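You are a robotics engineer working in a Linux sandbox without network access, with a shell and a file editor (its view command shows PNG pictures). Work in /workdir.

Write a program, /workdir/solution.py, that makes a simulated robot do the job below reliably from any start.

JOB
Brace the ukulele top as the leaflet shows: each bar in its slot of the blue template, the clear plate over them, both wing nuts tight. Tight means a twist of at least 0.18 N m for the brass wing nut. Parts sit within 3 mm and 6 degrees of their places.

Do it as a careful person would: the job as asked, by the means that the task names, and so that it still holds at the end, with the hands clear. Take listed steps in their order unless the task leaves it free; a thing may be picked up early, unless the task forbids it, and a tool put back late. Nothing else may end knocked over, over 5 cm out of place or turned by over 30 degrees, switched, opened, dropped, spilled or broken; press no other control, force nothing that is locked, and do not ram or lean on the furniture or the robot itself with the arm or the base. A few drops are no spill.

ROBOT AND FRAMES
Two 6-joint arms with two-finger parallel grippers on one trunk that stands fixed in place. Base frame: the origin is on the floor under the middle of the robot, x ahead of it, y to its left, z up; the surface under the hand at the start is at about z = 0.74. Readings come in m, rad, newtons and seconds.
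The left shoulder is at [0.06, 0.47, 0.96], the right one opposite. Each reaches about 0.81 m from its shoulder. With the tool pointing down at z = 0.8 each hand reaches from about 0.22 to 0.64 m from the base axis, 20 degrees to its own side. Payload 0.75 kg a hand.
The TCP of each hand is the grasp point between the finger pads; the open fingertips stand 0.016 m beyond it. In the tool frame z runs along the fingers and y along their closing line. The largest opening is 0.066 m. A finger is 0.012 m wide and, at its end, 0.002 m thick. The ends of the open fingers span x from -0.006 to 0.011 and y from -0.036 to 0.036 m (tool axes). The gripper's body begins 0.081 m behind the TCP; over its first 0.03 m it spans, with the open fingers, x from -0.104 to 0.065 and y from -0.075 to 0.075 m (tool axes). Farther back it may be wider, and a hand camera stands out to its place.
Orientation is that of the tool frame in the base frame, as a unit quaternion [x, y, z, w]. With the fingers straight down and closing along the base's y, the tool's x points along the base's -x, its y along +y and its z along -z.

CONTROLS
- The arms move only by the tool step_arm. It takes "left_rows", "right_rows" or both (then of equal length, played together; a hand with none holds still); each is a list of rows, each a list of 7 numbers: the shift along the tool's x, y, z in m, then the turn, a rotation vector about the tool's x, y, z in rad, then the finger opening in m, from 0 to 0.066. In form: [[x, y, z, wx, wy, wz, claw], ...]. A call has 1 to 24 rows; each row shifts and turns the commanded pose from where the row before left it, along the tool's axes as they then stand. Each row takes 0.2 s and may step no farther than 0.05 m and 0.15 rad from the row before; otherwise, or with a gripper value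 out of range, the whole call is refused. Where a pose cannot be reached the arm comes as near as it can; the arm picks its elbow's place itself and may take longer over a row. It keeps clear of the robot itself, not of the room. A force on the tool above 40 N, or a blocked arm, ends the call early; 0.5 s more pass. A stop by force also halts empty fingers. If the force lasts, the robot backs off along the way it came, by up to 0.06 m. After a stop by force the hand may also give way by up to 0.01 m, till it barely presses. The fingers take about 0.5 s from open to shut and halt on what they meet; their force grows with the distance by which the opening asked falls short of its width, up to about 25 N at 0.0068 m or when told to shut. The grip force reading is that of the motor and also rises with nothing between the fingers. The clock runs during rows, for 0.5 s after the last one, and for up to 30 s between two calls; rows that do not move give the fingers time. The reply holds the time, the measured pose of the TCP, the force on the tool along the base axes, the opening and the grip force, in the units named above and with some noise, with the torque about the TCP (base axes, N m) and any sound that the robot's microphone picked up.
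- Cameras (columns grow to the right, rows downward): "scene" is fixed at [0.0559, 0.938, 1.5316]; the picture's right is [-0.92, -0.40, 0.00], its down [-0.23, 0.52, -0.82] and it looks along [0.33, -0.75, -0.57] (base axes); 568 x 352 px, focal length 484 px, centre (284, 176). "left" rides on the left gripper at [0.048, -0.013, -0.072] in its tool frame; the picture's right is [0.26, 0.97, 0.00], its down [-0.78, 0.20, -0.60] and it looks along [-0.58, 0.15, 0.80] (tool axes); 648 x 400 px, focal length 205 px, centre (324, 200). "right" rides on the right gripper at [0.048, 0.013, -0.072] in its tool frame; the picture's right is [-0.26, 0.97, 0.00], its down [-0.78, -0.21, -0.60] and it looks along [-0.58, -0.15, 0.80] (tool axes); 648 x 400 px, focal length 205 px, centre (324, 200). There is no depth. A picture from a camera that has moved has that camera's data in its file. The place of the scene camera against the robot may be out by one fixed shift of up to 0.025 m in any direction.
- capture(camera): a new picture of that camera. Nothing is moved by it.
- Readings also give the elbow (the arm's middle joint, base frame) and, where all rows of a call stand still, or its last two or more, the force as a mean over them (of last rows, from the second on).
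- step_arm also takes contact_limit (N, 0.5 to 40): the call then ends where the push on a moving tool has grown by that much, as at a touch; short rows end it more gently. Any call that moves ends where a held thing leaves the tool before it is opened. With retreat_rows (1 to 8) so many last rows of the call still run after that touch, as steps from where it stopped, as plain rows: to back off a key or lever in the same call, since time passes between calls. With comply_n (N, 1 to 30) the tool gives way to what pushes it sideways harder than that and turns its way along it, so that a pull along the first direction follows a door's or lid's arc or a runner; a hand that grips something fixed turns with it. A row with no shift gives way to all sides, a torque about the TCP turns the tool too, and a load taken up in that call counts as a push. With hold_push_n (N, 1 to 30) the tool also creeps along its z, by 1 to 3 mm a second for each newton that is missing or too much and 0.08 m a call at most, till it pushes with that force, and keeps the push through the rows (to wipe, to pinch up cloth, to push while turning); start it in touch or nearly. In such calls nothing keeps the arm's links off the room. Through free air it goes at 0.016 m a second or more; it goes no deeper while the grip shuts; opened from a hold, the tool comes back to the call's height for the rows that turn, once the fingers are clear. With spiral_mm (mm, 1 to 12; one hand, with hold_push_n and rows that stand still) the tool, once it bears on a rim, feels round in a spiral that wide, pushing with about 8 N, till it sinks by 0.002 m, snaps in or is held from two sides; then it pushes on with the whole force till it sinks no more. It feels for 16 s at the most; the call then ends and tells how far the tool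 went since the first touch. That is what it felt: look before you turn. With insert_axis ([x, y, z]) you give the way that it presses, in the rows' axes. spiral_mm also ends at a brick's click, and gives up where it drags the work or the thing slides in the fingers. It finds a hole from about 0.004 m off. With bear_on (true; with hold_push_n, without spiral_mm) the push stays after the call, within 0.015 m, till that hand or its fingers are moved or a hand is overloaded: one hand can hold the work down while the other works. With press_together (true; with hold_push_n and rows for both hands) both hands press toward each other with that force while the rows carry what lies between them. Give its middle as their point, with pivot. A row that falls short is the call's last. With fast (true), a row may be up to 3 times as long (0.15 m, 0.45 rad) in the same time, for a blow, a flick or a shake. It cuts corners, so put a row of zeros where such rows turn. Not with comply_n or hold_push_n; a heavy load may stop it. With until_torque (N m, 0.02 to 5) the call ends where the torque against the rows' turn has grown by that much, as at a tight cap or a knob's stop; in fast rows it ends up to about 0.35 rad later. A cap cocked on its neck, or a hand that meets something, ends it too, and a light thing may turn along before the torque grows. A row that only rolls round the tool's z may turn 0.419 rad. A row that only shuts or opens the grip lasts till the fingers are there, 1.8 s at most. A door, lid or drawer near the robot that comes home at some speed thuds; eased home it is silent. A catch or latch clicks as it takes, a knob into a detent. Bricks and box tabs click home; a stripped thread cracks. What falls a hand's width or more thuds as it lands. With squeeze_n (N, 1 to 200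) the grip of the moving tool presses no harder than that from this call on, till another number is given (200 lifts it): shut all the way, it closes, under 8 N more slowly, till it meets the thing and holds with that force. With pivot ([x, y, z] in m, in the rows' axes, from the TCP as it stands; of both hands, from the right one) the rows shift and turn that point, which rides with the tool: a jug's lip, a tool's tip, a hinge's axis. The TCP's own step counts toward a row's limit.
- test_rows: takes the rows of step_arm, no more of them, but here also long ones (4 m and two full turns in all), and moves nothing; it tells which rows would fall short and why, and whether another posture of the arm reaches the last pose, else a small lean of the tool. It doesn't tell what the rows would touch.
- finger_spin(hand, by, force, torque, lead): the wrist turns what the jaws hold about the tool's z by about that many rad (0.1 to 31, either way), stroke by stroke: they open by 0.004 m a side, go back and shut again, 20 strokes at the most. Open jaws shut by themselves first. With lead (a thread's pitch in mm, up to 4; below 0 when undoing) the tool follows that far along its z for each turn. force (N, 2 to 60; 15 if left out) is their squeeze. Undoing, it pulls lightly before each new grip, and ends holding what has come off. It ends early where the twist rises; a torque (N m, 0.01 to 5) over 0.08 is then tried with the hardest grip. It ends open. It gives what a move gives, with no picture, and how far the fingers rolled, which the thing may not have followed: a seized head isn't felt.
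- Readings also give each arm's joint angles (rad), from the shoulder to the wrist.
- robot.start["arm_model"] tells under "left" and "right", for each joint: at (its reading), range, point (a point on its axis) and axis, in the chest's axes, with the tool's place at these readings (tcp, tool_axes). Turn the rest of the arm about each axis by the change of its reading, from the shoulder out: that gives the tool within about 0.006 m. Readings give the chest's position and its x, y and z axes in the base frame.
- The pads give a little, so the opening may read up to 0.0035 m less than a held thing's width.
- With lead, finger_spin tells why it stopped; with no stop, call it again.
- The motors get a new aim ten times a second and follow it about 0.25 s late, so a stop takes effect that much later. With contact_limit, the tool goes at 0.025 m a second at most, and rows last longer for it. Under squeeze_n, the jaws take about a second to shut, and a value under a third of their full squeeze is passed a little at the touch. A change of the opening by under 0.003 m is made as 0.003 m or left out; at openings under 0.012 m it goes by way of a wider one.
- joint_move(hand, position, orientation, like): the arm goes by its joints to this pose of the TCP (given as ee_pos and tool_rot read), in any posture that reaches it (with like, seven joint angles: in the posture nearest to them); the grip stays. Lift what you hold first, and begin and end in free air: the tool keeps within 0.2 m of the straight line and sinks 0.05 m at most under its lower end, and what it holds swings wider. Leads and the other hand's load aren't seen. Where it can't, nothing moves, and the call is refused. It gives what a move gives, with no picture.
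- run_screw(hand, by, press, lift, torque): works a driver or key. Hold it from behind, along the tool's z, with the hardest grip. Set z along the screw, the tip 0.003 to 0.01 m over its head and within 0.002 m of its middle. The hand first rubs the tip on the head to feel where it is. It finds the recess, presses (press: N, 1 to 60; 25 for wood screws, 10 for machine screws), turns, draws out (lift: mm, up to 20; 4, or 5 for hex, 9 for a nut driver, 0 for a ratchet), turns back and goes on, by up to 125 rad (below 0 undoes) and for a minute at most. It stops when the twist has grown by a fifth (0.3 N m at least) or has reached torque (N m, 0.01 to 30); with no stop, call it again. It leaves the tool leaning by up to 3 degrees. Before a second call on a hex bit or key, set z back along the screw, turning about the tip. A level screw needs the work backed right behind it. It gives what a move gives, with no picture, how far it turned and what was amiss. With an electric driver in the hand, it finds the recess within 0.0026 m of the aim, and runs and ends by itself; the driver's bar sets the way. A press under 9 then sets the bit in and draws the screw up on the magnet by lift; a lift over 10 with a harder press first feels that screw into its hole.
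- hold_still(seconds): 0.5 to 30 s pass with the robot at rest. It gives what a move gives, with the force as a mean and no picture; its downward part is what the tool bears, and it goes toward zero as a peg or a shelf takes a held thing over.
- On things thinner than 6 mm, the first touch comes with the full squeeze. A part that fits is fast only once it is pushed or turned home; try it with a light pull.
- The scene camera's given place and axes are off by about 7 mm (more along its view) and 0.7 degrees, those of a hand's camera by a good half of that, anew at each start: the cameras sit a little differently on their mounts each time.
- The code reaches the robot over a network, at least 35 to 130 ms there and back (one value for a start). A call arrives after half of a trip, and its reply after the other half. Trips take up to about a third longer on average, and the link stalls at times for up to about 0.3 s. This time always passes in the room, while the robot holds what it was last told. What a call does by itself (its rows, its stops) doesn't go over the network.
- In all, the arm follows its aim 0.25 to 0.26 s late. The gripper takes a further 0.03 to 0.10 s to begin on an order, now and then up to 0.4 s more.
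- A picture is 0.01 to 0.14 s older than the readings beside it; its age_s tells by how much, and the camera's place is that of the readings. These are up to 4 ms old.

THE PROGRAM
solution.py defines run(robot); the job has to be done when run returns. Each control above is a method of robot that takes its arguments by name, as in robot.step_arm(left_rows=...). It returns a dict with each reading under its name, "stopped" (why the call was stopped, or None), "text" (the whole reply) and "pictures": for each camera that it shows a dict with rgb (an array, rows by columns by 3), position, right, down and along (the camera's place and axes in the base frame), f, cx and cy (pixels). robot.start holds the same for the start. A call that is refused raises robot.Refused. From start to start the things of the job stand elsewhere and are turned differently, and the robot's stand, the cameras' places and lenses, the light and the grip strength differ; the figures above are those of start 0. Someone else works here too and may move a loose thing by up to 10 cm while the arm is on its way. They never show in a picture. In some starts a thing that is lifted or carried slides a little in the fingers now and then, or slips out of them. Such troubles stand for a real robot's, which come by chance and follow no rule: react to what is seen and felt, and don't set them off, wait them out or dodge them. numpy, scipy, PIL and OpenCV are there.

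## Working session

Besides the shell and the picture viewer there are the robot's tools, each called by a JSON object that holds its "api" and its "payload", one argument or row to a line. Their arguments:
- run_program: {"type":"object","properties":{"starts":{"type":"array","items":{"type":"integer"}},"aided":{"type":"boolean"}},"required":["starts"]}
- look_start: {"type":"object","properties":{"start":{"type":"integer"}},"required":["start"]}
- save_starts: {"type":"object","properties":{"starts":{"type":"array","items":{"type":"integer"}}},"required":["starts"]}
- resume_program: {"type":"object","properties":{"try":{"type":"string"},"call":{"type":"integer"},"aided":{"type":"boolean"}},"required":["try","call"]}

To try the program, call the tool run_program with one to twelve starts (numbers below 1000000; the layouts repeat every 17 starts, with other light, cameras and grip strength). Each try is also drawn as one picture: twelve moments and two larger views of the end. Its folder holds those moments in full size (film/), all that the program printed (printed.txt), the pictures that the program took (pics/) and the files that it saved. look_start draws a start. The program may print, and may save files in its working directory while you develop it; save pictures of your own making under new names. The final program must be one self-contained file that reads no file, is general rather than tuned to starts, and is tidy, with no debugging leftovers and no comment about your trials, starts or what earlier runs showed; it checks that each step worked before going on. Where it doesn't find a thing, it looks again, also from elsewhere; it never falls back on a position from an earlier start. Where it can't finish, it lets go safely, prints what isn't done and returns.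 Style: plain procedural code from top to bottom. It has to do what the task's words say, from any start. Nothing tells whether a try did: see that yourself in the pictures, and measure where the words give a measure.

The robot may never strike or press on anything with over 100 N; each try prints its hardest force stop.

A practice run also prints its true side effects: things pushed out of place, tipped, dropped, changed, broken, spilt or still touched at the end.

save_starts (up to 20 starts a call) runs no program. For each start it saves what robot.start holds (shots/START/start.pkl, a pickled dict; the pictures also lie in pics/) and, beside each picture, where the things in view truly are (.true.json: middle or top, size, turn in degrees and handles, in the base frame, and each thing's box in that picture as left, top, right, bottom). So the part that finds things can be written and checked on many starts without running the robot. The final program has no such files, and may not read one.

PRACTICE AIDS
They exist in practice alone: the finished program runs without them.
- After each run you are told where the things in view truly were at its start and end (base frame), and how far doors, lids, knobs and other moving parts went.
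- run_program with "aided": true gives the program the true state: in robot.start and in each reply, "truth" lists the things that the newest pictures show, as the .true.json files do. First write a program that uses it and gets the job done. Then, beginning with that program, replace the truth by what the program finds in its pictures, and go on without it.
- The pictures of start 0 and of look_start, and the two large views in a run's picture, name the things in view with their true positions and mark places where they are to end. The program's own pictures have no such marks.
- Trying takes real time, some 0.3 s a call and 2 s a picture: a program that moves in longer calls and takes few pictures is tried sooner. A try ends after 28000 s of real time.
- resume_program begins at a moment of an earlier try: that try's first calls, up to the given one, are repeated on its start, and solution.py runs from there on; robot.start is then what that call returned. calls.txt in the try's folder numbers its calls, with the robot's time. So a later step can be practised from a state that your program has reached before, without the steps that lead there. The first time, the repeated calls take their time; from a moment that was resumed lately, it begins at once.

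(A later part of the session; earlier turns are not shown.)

{"api": "run_program", "payload": {
  "starts": [72,78],
  "aided": true
}}

```text
start 72: the program ran to its end; ended at 1838 s after 921 calls; force stops 0; side effects: none; picture: runs/025_start72/film.png
truly, at the start (base frame, m): long cross bar middle [0.618, 0.123, 0.753], turned -90.0 degrees; short cross bar middle [0.664, 0.175, 0.744], turned 76.0 degrees; long brace middle [0.522, 0.15, 0.753], turned 101.0 degrees; long brace middle [0.483, 0.123, 0.753], turned -90.0 degrees; long brace middle [0.31, 0.179, 0.753], turned 110.0 degrees; short brace middle [0.393, 0.123, 0.753], turned -90.0 degrees; short brace middle [0.352, 0.113, 0.753], turned -100.0 degrees; clear clamping plate middle [0.588, -0.115, 0.76], turned -90.0 degrees; brass wing nut middle [0.362, -0.309, 0.755], turned 21.0 degrees; brass wing nut middle [0.478, -0.339, 0.755], turned 27.0 degrees; bracing jig middle [0.413, -0.115, 0.777], turned -90.0 degrees; green job board middle [0.473, -0.085, 0.743], turned -90.0 degrees; fret wax bottle middle [0.383, 0.225, 0.766], turned -90.0 degrees; fretboard oil bottle middle [0.458, 0.225, 0.78], turned -90.0 degrees; string cleaner bottle middle [0.528, 0.225, 0.782], turned -90.0 degrees; guitar polish bottle middle [0.603, 0.225, 0.79], turned -90.0 degrees
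truly, at the end (base frame, m): long cross bar middle [0.413, -0.207, 0.776], turned -1.0 degrees; short cross bar middle [0.415, -0.132, 0.776], turned -1.0 degrees; long brace middle [0.416, -0.071, 0.776], turned 89.0 degrees; long brace middle [0.447, -0.073, 0.776], turned 79.0 degrees; long brace middle [0.385, -0.072, 0.776], turned -81.0 degrees; short brace middle [0.445, -0.009, 0.776], turned -22.0 degrees; short brace middle [0.39, -0.009, 0.776], turned -161.0 degrees; clear clamping plate middle [0.415, -0.114, 0.795], turned -91.0 degrees; brass wing nut middle [0.419, 0.032, 0.798], turned 10.0 degrees; brass wing nut middle [0.412, -0.26, 0.799], turned -69.0 degrees; black foam pad middle [0.524, 0.471, 0.851]; wooden care kit middle [0.448, -0.5, 0.755], turned -90.0 degrees; fret wax bottle middle [0.383, 0.225, 0.766], turned -90.0 degrees; fretboard oil bottle middle [0.458, 0.225, 0.78], turned -90.0 degrees; string cleaner bottle middle [0.528, 0.225, 0.782], turned -90.0 degrees; bracing jig middle [0.416, -0.114, 0.777], turned -91.0 degrees
left nut on: no good hold on the wing nut was found

start 78: the program ran to its end; ended at 1453 s after 740 calls; force stops 0; side effects: none; picture: runs/025_start78/film.png
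truly, at the start (base frame, m): long cross bar middle [0.518, 0.373, 0.753], turned -90.0 degrees; short cross bar middle [0.473, 0.373, 0.753], turned -90.0 degrees; long brace middle [0.428, 0.373, 0.753], turned -90.0 degrees; long brace middle [0.305, 0.372, 0.753], turned -103.0 degrees; long brace middle [0.338, 0.373, 0.753], turned -90.0 degrees; short brace middle [0.246, 0.422, 0.753], turned -22.0 degrees; short brace middle [0.229, 0.381, 0.753], turned -177.0 degrees; clear clamping plate middle [0.488, 0.135, 0.76], turned -90.0 degrees; brass wing nut middle [0.255, -0.098, 0.755], turned -114.0 degrees; brass wing nut middle [0.441, -0.094, 0.755], turned 91.0 degrees; bracing jig middle [0.313, 0.135, 0.777], turned -90.0 degrees; string cleaner bottle middle [0.428, 0.475, 0.782], turned -90.0 degrees; fretboard oil bottle middle [0.358, 0.475, 0.78], turned -90.0 degrees; guitar polish bottle middle [0.503, 0.475, 0.79], turned -90.0 degrees; green job board middle [0.373, 0.165, 0.743], turned -90.0 degrees; fret wax bottle middle [0.283, 0.475, 0.766], turned -90.0 degrees
truly, at the end (base frame, m): long cross bar middle [0.313, 0.047, 0.776], turned 0.0 degrees; short cross bar middle [0.313, 0.121, 0.776], turned 0.0 degrees; long brace middle [0.314, 0.183, 0.776], turned -90.0 degrees; long brace middle [0.344, 0.182, 0.776], turned -100.0 degrees; long brace middle [0.283, 0.183, 0.776], turned -80.0 degrees; short brace middle [0.34, 0.244, 0.776], turned -20.0 degrees; short brace middle [0.286, 0.245, 0.776], turned -160.0 degrees; clear clamping plate middle [0.313, 0.139, 0.795], turned 90.0 degrees; brass wing nut middle [0.314, 0.285, 0.798], turned -116.0 degrees; brass wing nut middle [0.313, -0.007, 0.799], turned 126.0 degrees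; fret wax bottle middle [0.283, 0.475, 0.766], turned -90.0 degrees; fretboard oil bottle middle [0.358, 0.475, 0.78], turned -90.0 degrees; string cleaner bottle middle [0.428, 0.475, 0.782], turned -90.0 degrees; wooden care kit middle [0.348, -0.25, 0.755], turned -90.0 degrees; guitar polish bottle middle [0.503, 0.475, 0.79], turned -90.0 degrees; black foam pad middle [0.424, 0.721, 0.851]
slot 5: the short brace does not show between the fingers
slot 5: the short brace is not where it was seen
left nut on: the wing nut does not show between the fingers
left nut on: the wing nut does not show between the fingers
left nut on: the wing nut does not show between the fingers
left nut on: the wing nut does not show between the fingers
```

```bash
cd /workdir; ls; ls runs | tail -20; wc -l src/*.py; cat build.sh
```

```text
__pycache__
build.sh
dev
pics
runs
shots
solution.py
src
src_bak_1740
src_bak_2000
start0
v
018_start3
019_start3
020_start52
020_start53
020_start54
020_start55
020_start56
020_start57
020_start58
020_start60
020_start62
020_start64
020_start65
020_start67
021_start62
022_start62
023_start67
024_start54
025_start72
025_start78
    93 src/00_head.py
   220 src/10_arm.py
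    84 src/12_parts.py
   183 src/15_room.py
   260 src/20_sight.py
   143 src/25_shape.py
   200 src/27_find.py
   196 src/28_survey.py
   201 src/30_grasp.py
   298 src/40_move.py
   353 src/50_job.py
  2231 total
#!/bin/sh
# usage: [FROM=run:call] build.sh main.py  (dev build with hooks)
cd /workdir && cat src/[0-8]*.py "$@" dev/hook.py > solution.py
python3 - >> solution.py <<'P'
import os,pickle,base64,zlib
f=os.environ.get('FROM'); s=''
if f:
    r,n=f.split(':'); s=base64.b64encode(zlib.compress(pickle.load(open(f'/workdir/runs/{r}/rec.pkl','rb'))['marks'][int(n)])).decode()
print(f'STATE = "{s}"')
P
python3 -m py_compile solution.py && wc -l solution.py
```

```bash
cd /workdir; grep -v -E "calib|candidate|stops so far| down |stroke|twist" runs/025_start78/log.txt | tail -90 | cut -c1-220
```

```text
[359 760s] watched 3 0.756 (0.3,0.8,70.1 y-90.4 p-0.5 r0.2) held (-0.4,2.8,68.7 y-90.6 p-0.4 r-0.2) jig (0.1,-2.4,-0.0 y0.1 p0.0 r0.0) (0,1,64 y90 T2) (0,0,37 y-90 T0)
[359 760s] holes [  1.28   0.82 -12.71  -0.74   0.84 -15.08]
[366 772s] plate laid 0.706 [0.92 0.16 1.94] (-0.6,-0.2,61.5 y-90.2 p0.2 r0.3) (1,0,55 y90 T0)
[366 772s] MARK plate laid
[366 772s] STEP right nut on
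[371 785s] study wing nut (128.3,-229.0,15.1 y91.6 p1.1 r-0.2) 0.895 (128,-229,15 y91 T0)
[371 785s] plan wing nut 1.458 right (1.4,0.0,11.2 y180.0 p-7.0 r180.0) 31.0 6.0
[373 789s] refine wing nut (128.2,-229.8,16.1 y90.0 p0.1 r0.0) 0.795 [-0.12 -0.77  0.65] (128,-229,15 y91 T0)
[376 795s] gap wing nut 13.7 [-0.11 -0.09 -0.23] [1.7 0.7 5.9]
[378 796s] grip wing nut 0.712 [-0.21 -0.18  0.62 -6.82  5.6  -4.12] (127.5,-230.6,50.0 y90.1 p-0.7 r0.7) (128,-230,50 y91 T0)
[378 796s] held wing nut 0.042
[380 800s] grip wing nut 0.754 [-0.26  0.21  0.3  17.02  0.75 -1.18] (-1.4,-145.9,92.2 y45.2 p0.0 r-0.9) (-1,-146,93 y46 T0)
[380 800s] aim (-0.6,-0.7,-0.0 y-0.0 p-0.6 r-0.3) (0,0,37 y-90 T0)
[380 800s] MARK aimed
[397 824s] nut seen 0.888 (-1.0,-145.1,66.0 y45.8 p-0.1 r-1.2) (0,-146,65 y46 T0)
[397 824s] MARK nut on
[397 824s] STEP left nut on
[401 833s] study wing nut (-58.4,-233.1,14.8 y66.1 p0.1 r-0.6) 0.842 (-58,-233,15 y-114 T0)
[401 833s] plan wing nut 1.707 left (7.2,0.0,9.9 y180.0 p14.0 r180.0) 31.0 6.0
[404 844s] refine wing nut (-57.6,-232.7,15.3 y65.8 p0.5 r0.4) 0.804 [ 0.77  0.41 -0.21] (-58,-233,15 y-114 T0)
[407 849s] gap wing nut 13.7 [ 0.31 -0.48  1.02] [-2.5  7.4  2.2]
[409 851s]   slid? 0.659 [   0.17    0.78   -0.95  -60.55 -115.23   -1.94]
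[409 851s] grip wing nut 0.68 [ -1.66   1.06   1.26 -47.73 -15.08  -3.86] (-58.2,-231.4,48.9 y65.1 p1.4 r3.4) (-58,-233,51 y-115 T0)
[409 851s] held wing nut inf
[409 851s] spot wing nut 0.067 (-83.3,-20.7,35.5 y-89.8 p0.0 r0.0)
[412 859s]   slid? 0.613 [ -0.26   0.11   0.97  -3.29 -44.33   3.86]
[412 859s] grip wing nut 0.613 [-0.65  0.17  1.44  6.14  2.9   3.36] (-82.1,-23.8,61.5 y-89.8 p0.2 r-0.3) (-83,-22,66 y90 T4)
[423 878s] study wing nut (-86.0,-17.5,36.9 y91.2 p1.6 r-9.8) 0.853 (-86,-17,37 y91 T10)
[423 878s] plan wing nut 10.784 right (-0.6,-0.0,11.6 y180.0 p-14.0 r180.0) 31.0 6.0
[426 888s] refine wing nut (-86.0,-17.3,36.3 y91.7 p1.4 r-10.0) 0.829 [ 0.    0.21 -0.58] (-86,-17,37 y91 T10)
[431 895s] gap wing nut 15.8 [ 6.77 -0.8   2.62] [-2.8 -6.4  1.7]
[433 897s]   slid? 0.424 [ -5.18  -0.67   1.36 -15.27 103.71   5.14]
[433 897s] grip wing nut 0.371 [ -3.23  -1.17   0.04 -12.55   2.85   4.45] (-87.2,-16.0,70.6 y91.9 p0.6 r-9.0) (-87,-18,75 y90 T16)
[433 897s] held wing nut inf
[433 897s] spot wing nut 0.102 (-83.0,-100.7,35.5 y90.2 p0.0 r0.0)
[435 900s]   slid? 0.25 [-10.28   0.4   -1.2   -3.72  99.36   1.47]
[435 900s] grip wing nut 0.372 [  0.1    0.32  -0.   -13.48   0.03  -4.38] (-83.6,-103.2,55.2 y90.8 p-0.4 r0.8) (-83,-102,55 y70 T3)
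[446 922s] study wing nut (-83.4,-98.9,34.8 y69.9 p0.9 r0.6) 0.832 (-84,-99,36 y70 T0)
[446 922s] plan wing nut 1.753 left (-1.4,0.0,11.2 y0.0 p-7.0 r180.0) 31.0 6.0
[448 928s] refine wing nut (-85.8,-98.7,35.7 y61.1 p-0.3 r-0.2) 0.321 [-2.42  0.17  0.16] (-84,-99,36 y70 T0)
[448 928s] SETBACK left nut on the wing nut does not show between the fingers
[454 938s] study wing nut (-83.4,-99.3,35.1 y71.1 p0.8 r-0.4) 0.81 (-84,-99,36 y70 T0)
[454 938s] plan wing nut 1.692 left (-1.4,0.0,11.2 y0.0 p-7.0 r180.0) 31.0 6.0
[456 942s] refine wing nut (-85.7,-98.3,36.0 y61.4 p-0.2 r-0.0) 0.34 [-2.33  0.95  0.53] (-84,-99,36 y70 T0)
[456 942s] SETBACK left nut on the wing nut does not show between the fingers
[462 951s] study wing nut (-83.4,-99.2,34.8 y70.5 p0.7 r-0.4) 0.809 (-84,-99,36 y70 T0)
[462 951s] plan wing nut 1.757 left (-1.4,0.0,11.2 y0.0 p-7.0 r180.0) 31.0 6.0
[464 956s] refine wing nut (-85.8,-98.5,35.6 y61.2 p-0.0 r-0.4) 0.365 [-2.47  0.7   0.06] (-84,-99,36 y70 T0)
[464 956s] SETBACK left nut on the wing nut does not show between the fingers
[470 965s] study wing nut (-83.4,-99.4,34.5 y71.1 p0.9 r-0.7) 0.819 (-84,-99,36 y70 T0)
[470 965s] plan wing nut 2.105 left (-1.4,0.0,11.2 y0.0 p-7.0 r180.0) 31.0 6.0
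[472 970s] refine wing nut (-85.6,-98.4,35.4 y60.8 p-0.0 r-0.0) 0.359 [-2.19  0.97 -0.12] (-84,-99,36 y70 T0)
[472 970s] SETBACK left nut on the wing nut does not show between the fingers
[478 979s] study wing nut (-83.4,-99.1,34.9 y70.2 p0.5 r-0.0) 0.803 (-84,-99,36 y70 T0)
[478 979s] plan wing nut 2.488 left (5.3,0.0,10.3 y180.0 p7.0 r180.0) 31.0 6.0
[481 987s] refine wing nut (-83.9,-98.1,34.4 y69.7 p0.5 r-0.2) 0.739 [-0.48  0.98 -1.08] (-84,-99,36 y70 T0)
[484 993s] gap wing nut 13.7 [ 0.86 -0.8  -0.21] [-1.3  2.5  2.9]
[486 994s] grip wing nut 0.784 [  0.27   0.38  -1.27   3.39   3.52 -19.04] (-84.5,-97.4,73.4 y70.6 p0.9 r0.2) (-84,-98,74 y70 T1)
[486 994s] held wing nut 0.036
[488 1000s]   slid? 0.309 [ -5.08   0.57   5.23 -15.67 440.47  -7.02]
[488 1000s] grip wing nut 0.201 [0.08 0.01 0.18 5.65 1.11 7.14] (-1.9,145.4,92.0 y-45.1 p-0.1 r-0.5) (-2,145,93 y-20 T1)
[488 1000s] aim (1.2,0.1,0.2 y0.3 p-0.2 r-0.0) (1,0,37 y-90 T0)
[488 1000s] MARK aimed
[508 1029s] nut seen 0.782 (0.0,146.3,65.1 y159.9 p0.4 r0.5) (1,146,64 y-20 T0)
[508 1029s] MARK nut on
[508 1029s] STEP right snug
[513 1042s] nut seen 0.867 (-0.8,-145.1,66.0 y45.6 p-0.5 r-0.8) (1,-146,65 y46 T0)
[513 1042s] MARK nut on
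[515 1045s] refine wing nut (-0.1,-146.2,65.7 y45.9 p-0.4 r0.3) 0.832 [-1.31 -0.2  -0.31] (1,-146,65 y46 T0)
[583 1187s] MARK nut snug
[583 1187s] STEP left tight
[589 1204s] nut seen 0.787 (-0.3,146.2,65.0 y160.7 p-0.9 r-0.5) (1,146,64 y-20 T0)
[589 1204s] MARK nut on
[591 1207s] refine wing nut (1.0,146.2,64.5 y160.9 p0.0 r0.3) 0.861 [ 0.01  0.31 -0.49] (1,146,64 y-20 T0)
[654 1340s] STOPPED step_arm stopped in row 17 (left hand): the torque grew by the amount asked; the commanded pose is now the measured one
[654 1340s] TEXT step_arm stopped in row 17 (left hand): the torque grew by the amount asked; the commanded pose is now the measured one
[654 1340s] MARK nut bears
[688 1376s] nut seen 0.815 (-0.3,146.3,58.8 y63.6 p0.2 r-0.2) (1,150,58 y-116 T0)
[688 1376s] MARK nut tight
[688 1376s] STEP right tight
[693 1389s] nut seen 0.808 (-0.8,-145.4,60.8 y8.7 p0.8 r-0.5) (-1,-142,59 y-172 T0)
[693 1389s] MARK nut on
[695 1393s] refine wing nut (-1.4,-142.8,59.9 y8.5 p0.0 r0.1) 0.813 [-0.8  -0.16 -0.85] (-1,-142,59 y-172 T0)
[707 1414s] STOPPED step_arm stopped in row 5 (right hand): the torque grew by the amount asked; the commanded pose is now the measured one
[707 1414s] TEXT step_arm stopped in row 5 (right hand): the torque grew by the amount asked; the commanded pose is now the measured one
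[707 1414s] MARK nut bears
[739 1447s] nut seen 0.803 (-0.9,-145.5,60.6 y126.6 p0.9 r-0.8) (0,-142,59 y126 T0)
[739 1447s] MARK nut tight
[740 1453s] MARK end
[740 1453s] real time 2489.577 cpu 182.639 MB 250.66
```

```bash
cd /workdir; cat src/00_head.py src/10_arm.py src/12_parts.py
```

```text
"""Brace the ukulele top: seven bars into their slots, the clear plate, two wing nuts.

Lengths are in metres. "World" is the jig's own frame: origin on the table under the
jig's middle, y along the instrument toward its lower bout, z up.
"""
from itertools import product

import cv2
import numpy as np
from scipy import ndimage
from scipy.interpolate import CubicSpline
from scipy.optimize import least_squares
from scipy.spatial.transform import Rotation

MM = 0.001
DEG = np.pi / 180
UP = np.array([0.0, 0.0, 1.0])
DOWN = np.diag([-1.0, 1.0, -1.0])          # tool axes with the fingers straight down
HANDS = ("left", "right")
SIDE = {"left": 1, "right": -1}
OTHER = {"left": "right", "right": "left"}
WIDE = 0.066                               # largest finger opening

JOB = {}                                   # the robot and what is known of the work
ARM = {}                                   # state and calibration of each arm


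class Setback(Exception):
    """A step did not work, and may be tried again."""


def turn(vector):
    return cv2.Rodrigues(np.asarray(vector, float))[0]


def turn_of(matrix):
    return Rotation.from_matrix(matrix).as_rotvec()


def about_x(angle):
    c, s = np.cos(angle), np.sin(angle)
    return np.array([[1, 0, 0], [0, c, -s], [0, s, c]])


def about_y(angle):
    c, s = np.cos(angle), np.sin(angle)
    return np.array([[c, 0, s], [0, 1, 0], [-s, 0, c]])


def about_z(angle):
    c, s = np.cos(angle), np.sin(angle)
    return np.array([[c, -s, 0], [s, c, 0], [0, 0, 1]])


def norm(vectors):
    return np.linalg.norm(vectors, axis=-1)


def unit(vectors):
    return vectors / (norm(vectors)[..., None] + 1e-12)


def compose(a, b):
    """Pose b, given in frame a, expressed in a's parent. A pose is (position, axes)."""
    return a[0] + a[1] @ b[0], a[1] @ b[1]


def invert(pose):
    return -pose[1].T @ pose[0], pose[1].T


def carry(pose, points):
    return pose[0] + points @ pose[1].T


def shifted(pose, shift):
    return pose[0] + shift, pose[1]


def nudged(pose, step):
    """A pose shifted by step[:3] and turned about its own origin by step[3:]."""
    return pose[0] + step[:3], turn(step[3:]) @ pose[1]


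def heading_of(pose):
    return np.arctan2(pose[1][1, 0], pose[1][0, 0])


def difference(a, b):
    """The step that nudges pose b onto pose a."""
    return np.r_[a[0] - b[0], turn_of(a[1] @ b[1].T)]


# ---------------------------------------------------------------- the arms

UPPER_ARM, FOREARM, WRIST_TO_TCP = 0.3059, 0.3000, 0.1997
ELBOW_CRANK = 0.1974
WRIST_AXES = np.array([[0.0, 0, 1], [0, 1, 0], [-1, 0, 0]])
# Joints: waist, upper arm's rise, elbow's bend, forearm roll, wrist pitch, wrist roll.
JOINT_LOW = np.array([-2.9, 0.19, 0.33, -2.0, 0.22, -2.95])
JOINT_HIGH = np.array([2.9, 2.2, 2.5, 2.0, 2.12, 2.95])
DEAD_BAND = np.array([1.3, 11.0, 6.5, 2.5, 3.3, 3.0]) * 1e-3     # half widths, from friction
DROOP = np.array([0.0, 19.0, -5.0, 0.0, -1.0, 0.0]) * 1e-3
RUN_UP = 6e-3                               # least travel of a joint in a careful approach
SPARE = 0.03                                # how far past the limits a joint may be aimed

# Calibration: joint offsets, give under gravity, camera mount, pose of the jig.
OFFSET, GIVE, MOUNT, STAND = slice(0, 6), slice(6, 8), slice(8, 14), slice(14, 20)
PRIOR = np.r_[1e-4, [0.8 * DEG] * 2, [2.5 * DEG] * 3, 0.006, 0.006, [4 * MM] * 3, [0.3 * DEG] * 3,
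              0.03, 0.03, 0.006, 0.4 * DEG, 0.4 * DEG, 5 * DEG]


def shoulder(hand):
    return np.array([0.06, 0.47 * SIDE[hand], 0.96])


def forward(hand, q):
    """Tool pose in the base frame for these joint angles."""
    upper = about_z(q[0]) @ about_y(-q[1])
    fore = upper @ about_y(q[2])
    axes = fore @ about_x(q[3]) @ about_y(q[4]) @ about_x(q[5]) @ WRIST_AXES
    return shoulder(hand) + upper[:, 0] * UPPER_ARM + fore[:, 0] * FOREARM + axes[:, 2] * WRIST_TO_TCP, axes


def inverse(hand, pose):
    """Joint angles for a tool pose in the base frame; a straight arm where it is too far."""
    d = pose[0] - WRIST_TO_TCP * pose[1][:, 2] - shoulder(hand)
    waist = np.arctan2(d[1], d[0])
    bend = np.arccos(np.clip((d @ d - UPPER_ARM ** 2 - FOREARM ** 2) / (2 * UPPER_ARM * FOREARM), -1, 1))
    rise = np.arctan2(d[2], np.hypot(d[0], d[1])) + np.arctan2(FOREARM * np.sin(bend), UPPER_ARM + FOREARM * np.cos(bend))
    rest = (about_z(waist) @ about_y(bend - rise)).T @ pose[1]
    pitch = np.arccos(np.clip(rest[0, 2], -1, 1))
    roll = np.arctan2(rest[1, 2], -rest[2, 2])
    rest = (about_x(roll) @ about_y(pitch)).T @ rest
    return np.array([waist, rise, bend, roll, pitch, np.arctan2(rest[2, 1], rest[1, 1])])


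def joint_errors(q, fit):
    """True joint angles less the ones that are read."""
    errors = fit[OFFSET].copy()
    errors[1] += fit[GIVE][0] * (np.cos(q[1]) - 0.8)
    errors[2] += fit[GIVE][1] * (np.cos(q[2] - q[1]) - 0.9)
    return errors


def jig_in_base(fit):
    return nudged(JOB["jig"], fit[STAND])


def tool_at(hand, q, fit=None):
    """True tool pose in the world for these joint readings."""
    fit = ARM[hand]["fit"] if fit is None else fit
    return compose(invert(jig_in_base(fit)), forward(hand, q + joint_errors(q, fit)))


def joints_for(hand, pose):
    """The joint readings at which the tool truly has this pose in the world."""
    fit = ARM[hand]["fit"]
    q = inverse(hand, compose(jig_in_base(fit), pose))
    return q - joint_errors(q, fit)


def tool(hand):
    return tool_at(hand, ARM[hand]["q"])


def position_jacobian(hand, q):
    here = forward(hand, q)[0]
    return np.array([forward(hand, q + step)[0] - here for step in np.eye(6) * 1e-6]).T / 1e-6


def note(reply):
    """Take in a reply's readings; the finely read position sharpens the joint angles."""
    for hand in HANDS:
        a, mirror = reply[hand + "_joint angles"], -SIDE[hand]
        q = np.array([mirror * a[0], np.pi / 2 - ELBOW_CRANK - a[1], a[3] - ELBOW_CRANK, mirror * a[4], a[5], mirror * a[6]])
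        jac = position_jacobian(hand, q)
        q += np.linalg.solve(jac.T @ jac + 0.04 * np.eye(6), jac.T @ (reply[hand + "_ee_pos"] - forward(hand, q)[0]))
        ARM[hand].update(q=q, angles=[float(angle) for angle in a], gap=reply[hand + "_finger_gap"],
                         force=np.array(reply[hand + "_ft_force"]), torque=np.array(reply[hand + "_torque"]))
    return reply


def take_over(hand):
    """Start from where the arm stands, after the robot has set the commanded pose itself."""
    arm = ARM[hand]
    arm.update(command=forward(hand, arm["q"]), goal=arm["q"].copy(), way=np.zeros(6), squared=False)


def square_up(hand):
    """Name the commanded pose outright, in free air: after a stop it is known only roughly."""
    arm = ARM[hand]
    position, axes = arm["command"]
    note(JOB["robot"].joint_move(hand=hand, position=position.tolist(), like=arm["angles"],
                                 orientation=Rotation.from_matrix(axes).as_quat().tolist()))
    arm["squared"] = True


def pressing(hand):
    return ARM[hand]["force"][2] > 12


def play(hand, aims, opening=None, rest=0, **options):
    """Command a series of joint angles, one row or more for each. False if the torque asked for ended it."""
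    arm = ARM[hand]
    arm["opening"] = float(np.clip(arm["opening"] if opening is None else opening, 0, WIDE))
    rows = []
    for aim in list(aims) + list(aims[-1:]) * rest:
        (start, axes), end = arm["command"], forward(hand, np.clip(aim, JOINT_LOW - SPARE, JOINT_HIGH + SPARE))
        shift, spin = end[0] - start, turn_of(axes.T @ end[1])
        rolls = norm(spin[:2]) + norm(shift) < 1e-7
        count = int(max(norm(shift) / 0.049, norm(spin) / (0.41 if rolls else 0.149))) + 1
        for _ in range(count):
            row = np.r_[axes.T @ shift, spin] / count
            rows.append([*map(float, row * (abs(row) > 1e-8)), arm["opening"]])
            axes = axes @ turn(spin / count)
        arm["command"] = end
    for first in range(0, len(rows), 24):
        reply = note(JOB["robot"].step_arm(**{hand + "_rows": rows[first:first + 24]}, **options))
        if reply["stopped"] or "out of reach" in reply["text"]:
            take_over(hand)
            if "until_torque" in options and "torque" in str(reply["stopped"]):
                return False
            arm["barred"].append(aims[-1])
            raise Setback(f"the {hand} arm stopped: {reply['stopped'] or 'out of reach'}")
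    return True


def follow(hand, path, opening=None, rest=0, **options):
    """Lead the joints along a path, aiming past it by the friction that holds each back."""
    arm = ARM[hand]
    aims = []
    for q in path:
        arm["way"] = np.where(abs(q - arm["goal"]) > 0.3e-3, np.sign(q - arm["goal"]), arm["way"])
        arm["goal"] = q
        aims.append(q + arm["way"] * DEAD_BAND + arm["trim"])
    return play(hand, aims, opening, rest, **options)


def line(hand, start, end, pace):
    """Joint path along the straight line between two poses, in steps of at most pace."""
    step = difference(end, start)
    count = int(max(norm(step[:3]) / pace, norm(step[3:]) / (4 * pace))) + 1
    return [joints_for(hand, nudged(start, step * (i + 1) / count)) for i in range(count)]


def aim_of(hand):
    return tool_at(hand, ARM[hand]["goal"])


def glide(hand, pose, pace=0.012, opening=None, rest=0):
    return follow(hand, line(hand, aim_of(hand), pose, pace), opening, rest)


def set_fingers(hand, opening, rest=1, **options):
    arm = ARM[hand]
    return play(hand, [inverse(hand, arm["command"])], opening, rest, **options)


def approach(hand, pose, back):
    """Come to a pose from a little way back, so that friction holds each joint on a known side.
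    The miss trims the aim of later moves; it is returned."""
    arm = ARM[hand]
    goal = joints_for(hand, pose)
    run_up = joints_for(hand, shifted(pose, back)) - goal
    start = np.where(abs(run_up) > RUN_UP, run_up, np.where(run_up > 1.5e-3, RUN_UP, -RUN_UP))
    run_up *= start * run_up > 0
    follow(hand, [goal + start] * 2 + [goal + 0.6 * run_up + 0.4 * (start - run_up)]
           + [goal + share * run_up for share in (0.33, 0.17, 0.07, 0)])
    short = (goal - arm["q"]) * (not pressing(hand))
    arm["trim"] = np.clip(arm["trim"] + short * np.minimum(0.4 + 50 * abs(short), 0.8), -0.04, 0.04)
    return difference(pose, tool(hand))


def settle(hand, pose, back=0.015 * UP, tolerance=1 * MM, tries=4):
    """Approach a pose in free air until the miss across the way in is within tolerance."""
    for _ in range(tries):
        miss = approach(hand, pose, back)
        along = miss[:3] @ unit(back)
        if pressing(hand) or max(norm(miss[:3] - along * unit(back)), abs(along) / 2, 0.06 * norm(miss[3:])) < tolerance:
            return


def sink(hand, pose, heights):
    """Lower the hand through these heights over a pose, the first two in free air. False as soon as it bears on something."""
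    arm, free = ARM[hand], []
    for height in heights:
        glide(hand, shifted(pose, height * UP), 0.7 * MM)
        borne = arm["force"][2] / 4 + (tool(hand)[0][2] - pose[0][2] - height) / (3 * MM)
        log("  down", height * 1000, (tool(hand)[0] - pose[0] - height * UP) * 1000, arm["force"], borne)
        if len(free) < 2:
            free.append(borne)
        elif borne - np.mean(free) > 1.7:
            return False
    return True


def close_in(hand, pose, pace=3 * MM):
    """Glide to a pose, and make up some of what friction or a load leaves short.
    Where the hand meets something on its way down, it eases off instead."""
    arm = ARM[hand]
    if not pressing(hand):
        glide(hand, pose, pace)
    aim = inverse(hand, arm["command"])
    for share in (0.7, 0.5):
        if norm(pose[0] - tool(hand)[0]) > 1.5 * MM and arm["force"][2] < 7:
            aim = aim + share * (arm["goal"] - arm["q"])
            play(hand, [aim], rest=1)
    if pressing(hand):
        log("  easing", arm["force"])
        play(hand, [inverse(hand, shifted(arm["command"], (arm["force"][2] - 5) / 3 * MM * UP))], rest=1)


# ---------------------------------------------------------------- shapes

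def block(xs, ys, zs):
    """Corners of a box whose extents are given in mm."""
    return np.array([[x, y, z] for z in zs for y in ys for x in xs]) * MM


def frustum(near, far):
    """Corners of the solid between two rectangles, each (xs, ys, z) in mm."""
    return np.vstack([block(xs, ys, [z]) for xs, ys, z in (near, far)])


def prism(profile, width):
    return np.array([[x, y, z] for x, z in profile for y in (-width / 2, width / 2)]) * MM


def cylinder(radius, zs):
    a = np.arange(0, 360, 15) * DEG
    return np.vstack([np.c_[radius * np.cos(a), radius * np.sin(a), z + 0 * a] for z in zs]) * MM


def rounded_block(half, radius):
    """Corners of a box of these half sizes in mm whose edges are rounded."""
    bulge = radius * unit(np.array([[1, 0, 0], [0, 1, 0], [0, 0, 1], [1, 1, 0], [1, 0, 1], [0, 1, 1], [1, 1, 1]]))
    return (block(*[(-1, 1)] * 3)[:, None] * (np.array(half) - radius + bulge)).reshape(-1, 3)


def bar_shape(length, width):
    half = [(length / 2, -6.5), (length / 2, 0.5), (length / 2 - 12, 6.5)]
    return [prism(half + [(-x, z) for x, z in half], width)]


def bottle_shape(radius, height):
    cap = cylinder(0.57 * radius, (0.3 * height, 0.5 * height))
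    return [np.vstack([cylinder(radius, (-0.5 * height, 0.17 * height)), cap[:len(cap) // 2]]), cap]


# Each part has its origin in its middle, x along its length and z up.
NUT_WING = np.array([(5.4, -7.8), (11.2, -6.1), (17, 2.5), (15, 8.5), (10, 7.1), (4.7, -0.3)])
NUT_HUB = -4 * MM * UP
SHAPES = {"long cross bar": bar_shape(108, 9), "short cross bar": bar_shape(84, 9),
          "long brace": bar_shape(88, 7), "short brace": bar_shape(42, 7),
          "wing nut": [cylinder(7.5, (-8.5, 0.5)), prism(NUT_WING, 3.2), prism(NUT_WING * [-1, 1], 3.2)],
          "plate": [rounded_block((85, 10, 9), 2.7)],              # seen by its wooden handle
          "wax bottle": bottle_shape(23, 52), "oil bottle": bottle_shape(14, 80),
          "cleaner bottle": bottle_shape(11, 85), "polish bottle": bottle_shape(19, 100)}
PLATE_SHEET = block((-160, 160), (-42, 42), (-17, -9))
HALF = {kind: np.vstack(parts).max(0) for kind, parts in SHAPES.items()}


def bulk_of(kind):
    return np.vstack(SHAPES[kind] + [PLATE_SHEET] * (kind == "plate"))


# A finger, with y counted outward from its pad, and the rest of the gripper, in the tool frame.
TIP = np.array([3.4, 0, 16]) * MM
FINGER_END = frustum(((-1.55, 8.3), (0, 1.6), 16), ((-14.2, 15.6), (3.4, 17.3), -20))
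FINGER_ROOT = [frustum(((-14.2, 15.6), (3.4, 17.3), -20), ((-22, 30), (6, 23), -49)),
               frustum(((-22, 30), (6, 23), -49), ((-26, 27), (7, 25), -66))]
FINGER = [frustum(((-1.6, 8.3), (0, 1.8), 16), ((-21, 23), (5.5, 26), -40)),
          frustum(((-21, 23), (5.5, 26), -40), ((-24, 31), (6, 26), -52)),
          frustum(((-24, 31), (6, 26), -52), ((-26, 24), (7, 27), -68))]
GRIPPER = [block((-26, 30), (-64, 64), (-81, -102)), block((-104, -45), (-28, 28), (-91, -135)),
           block((34, 65), (-25, 25), (-72, -95)), block((-32, 32), (-32, 32), (-102, -230))]


def both_fingers(parts, gap):
    return [(part + [0, gap / 2, 0]) * [1, side, 1] for side in (-1, 1) for part in parts]


def fill(corners, spacing):
    """A grid of points throughout a solid of eight corners."""
    solid = corners.reshape(2, 2, 2, 3)
    for axis in range(3):
        near, far = solid.take([0], axis), solid.take([1], axis)
        count = int(norm(far - near).max() / spacing) + 2
        solid = np.concatenate([near + (far - near) * share for share in np.linspace(0, 1, count)], axis)
    return solid.reshape(-1, 3)


FINGER_POINTS = np.vstack([fill(part, 11 * MM) for part in FINGER])
GRIPPER_POINTS = np.vstack([fill(part, 17 * MM) for part in GRIPPER])
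```

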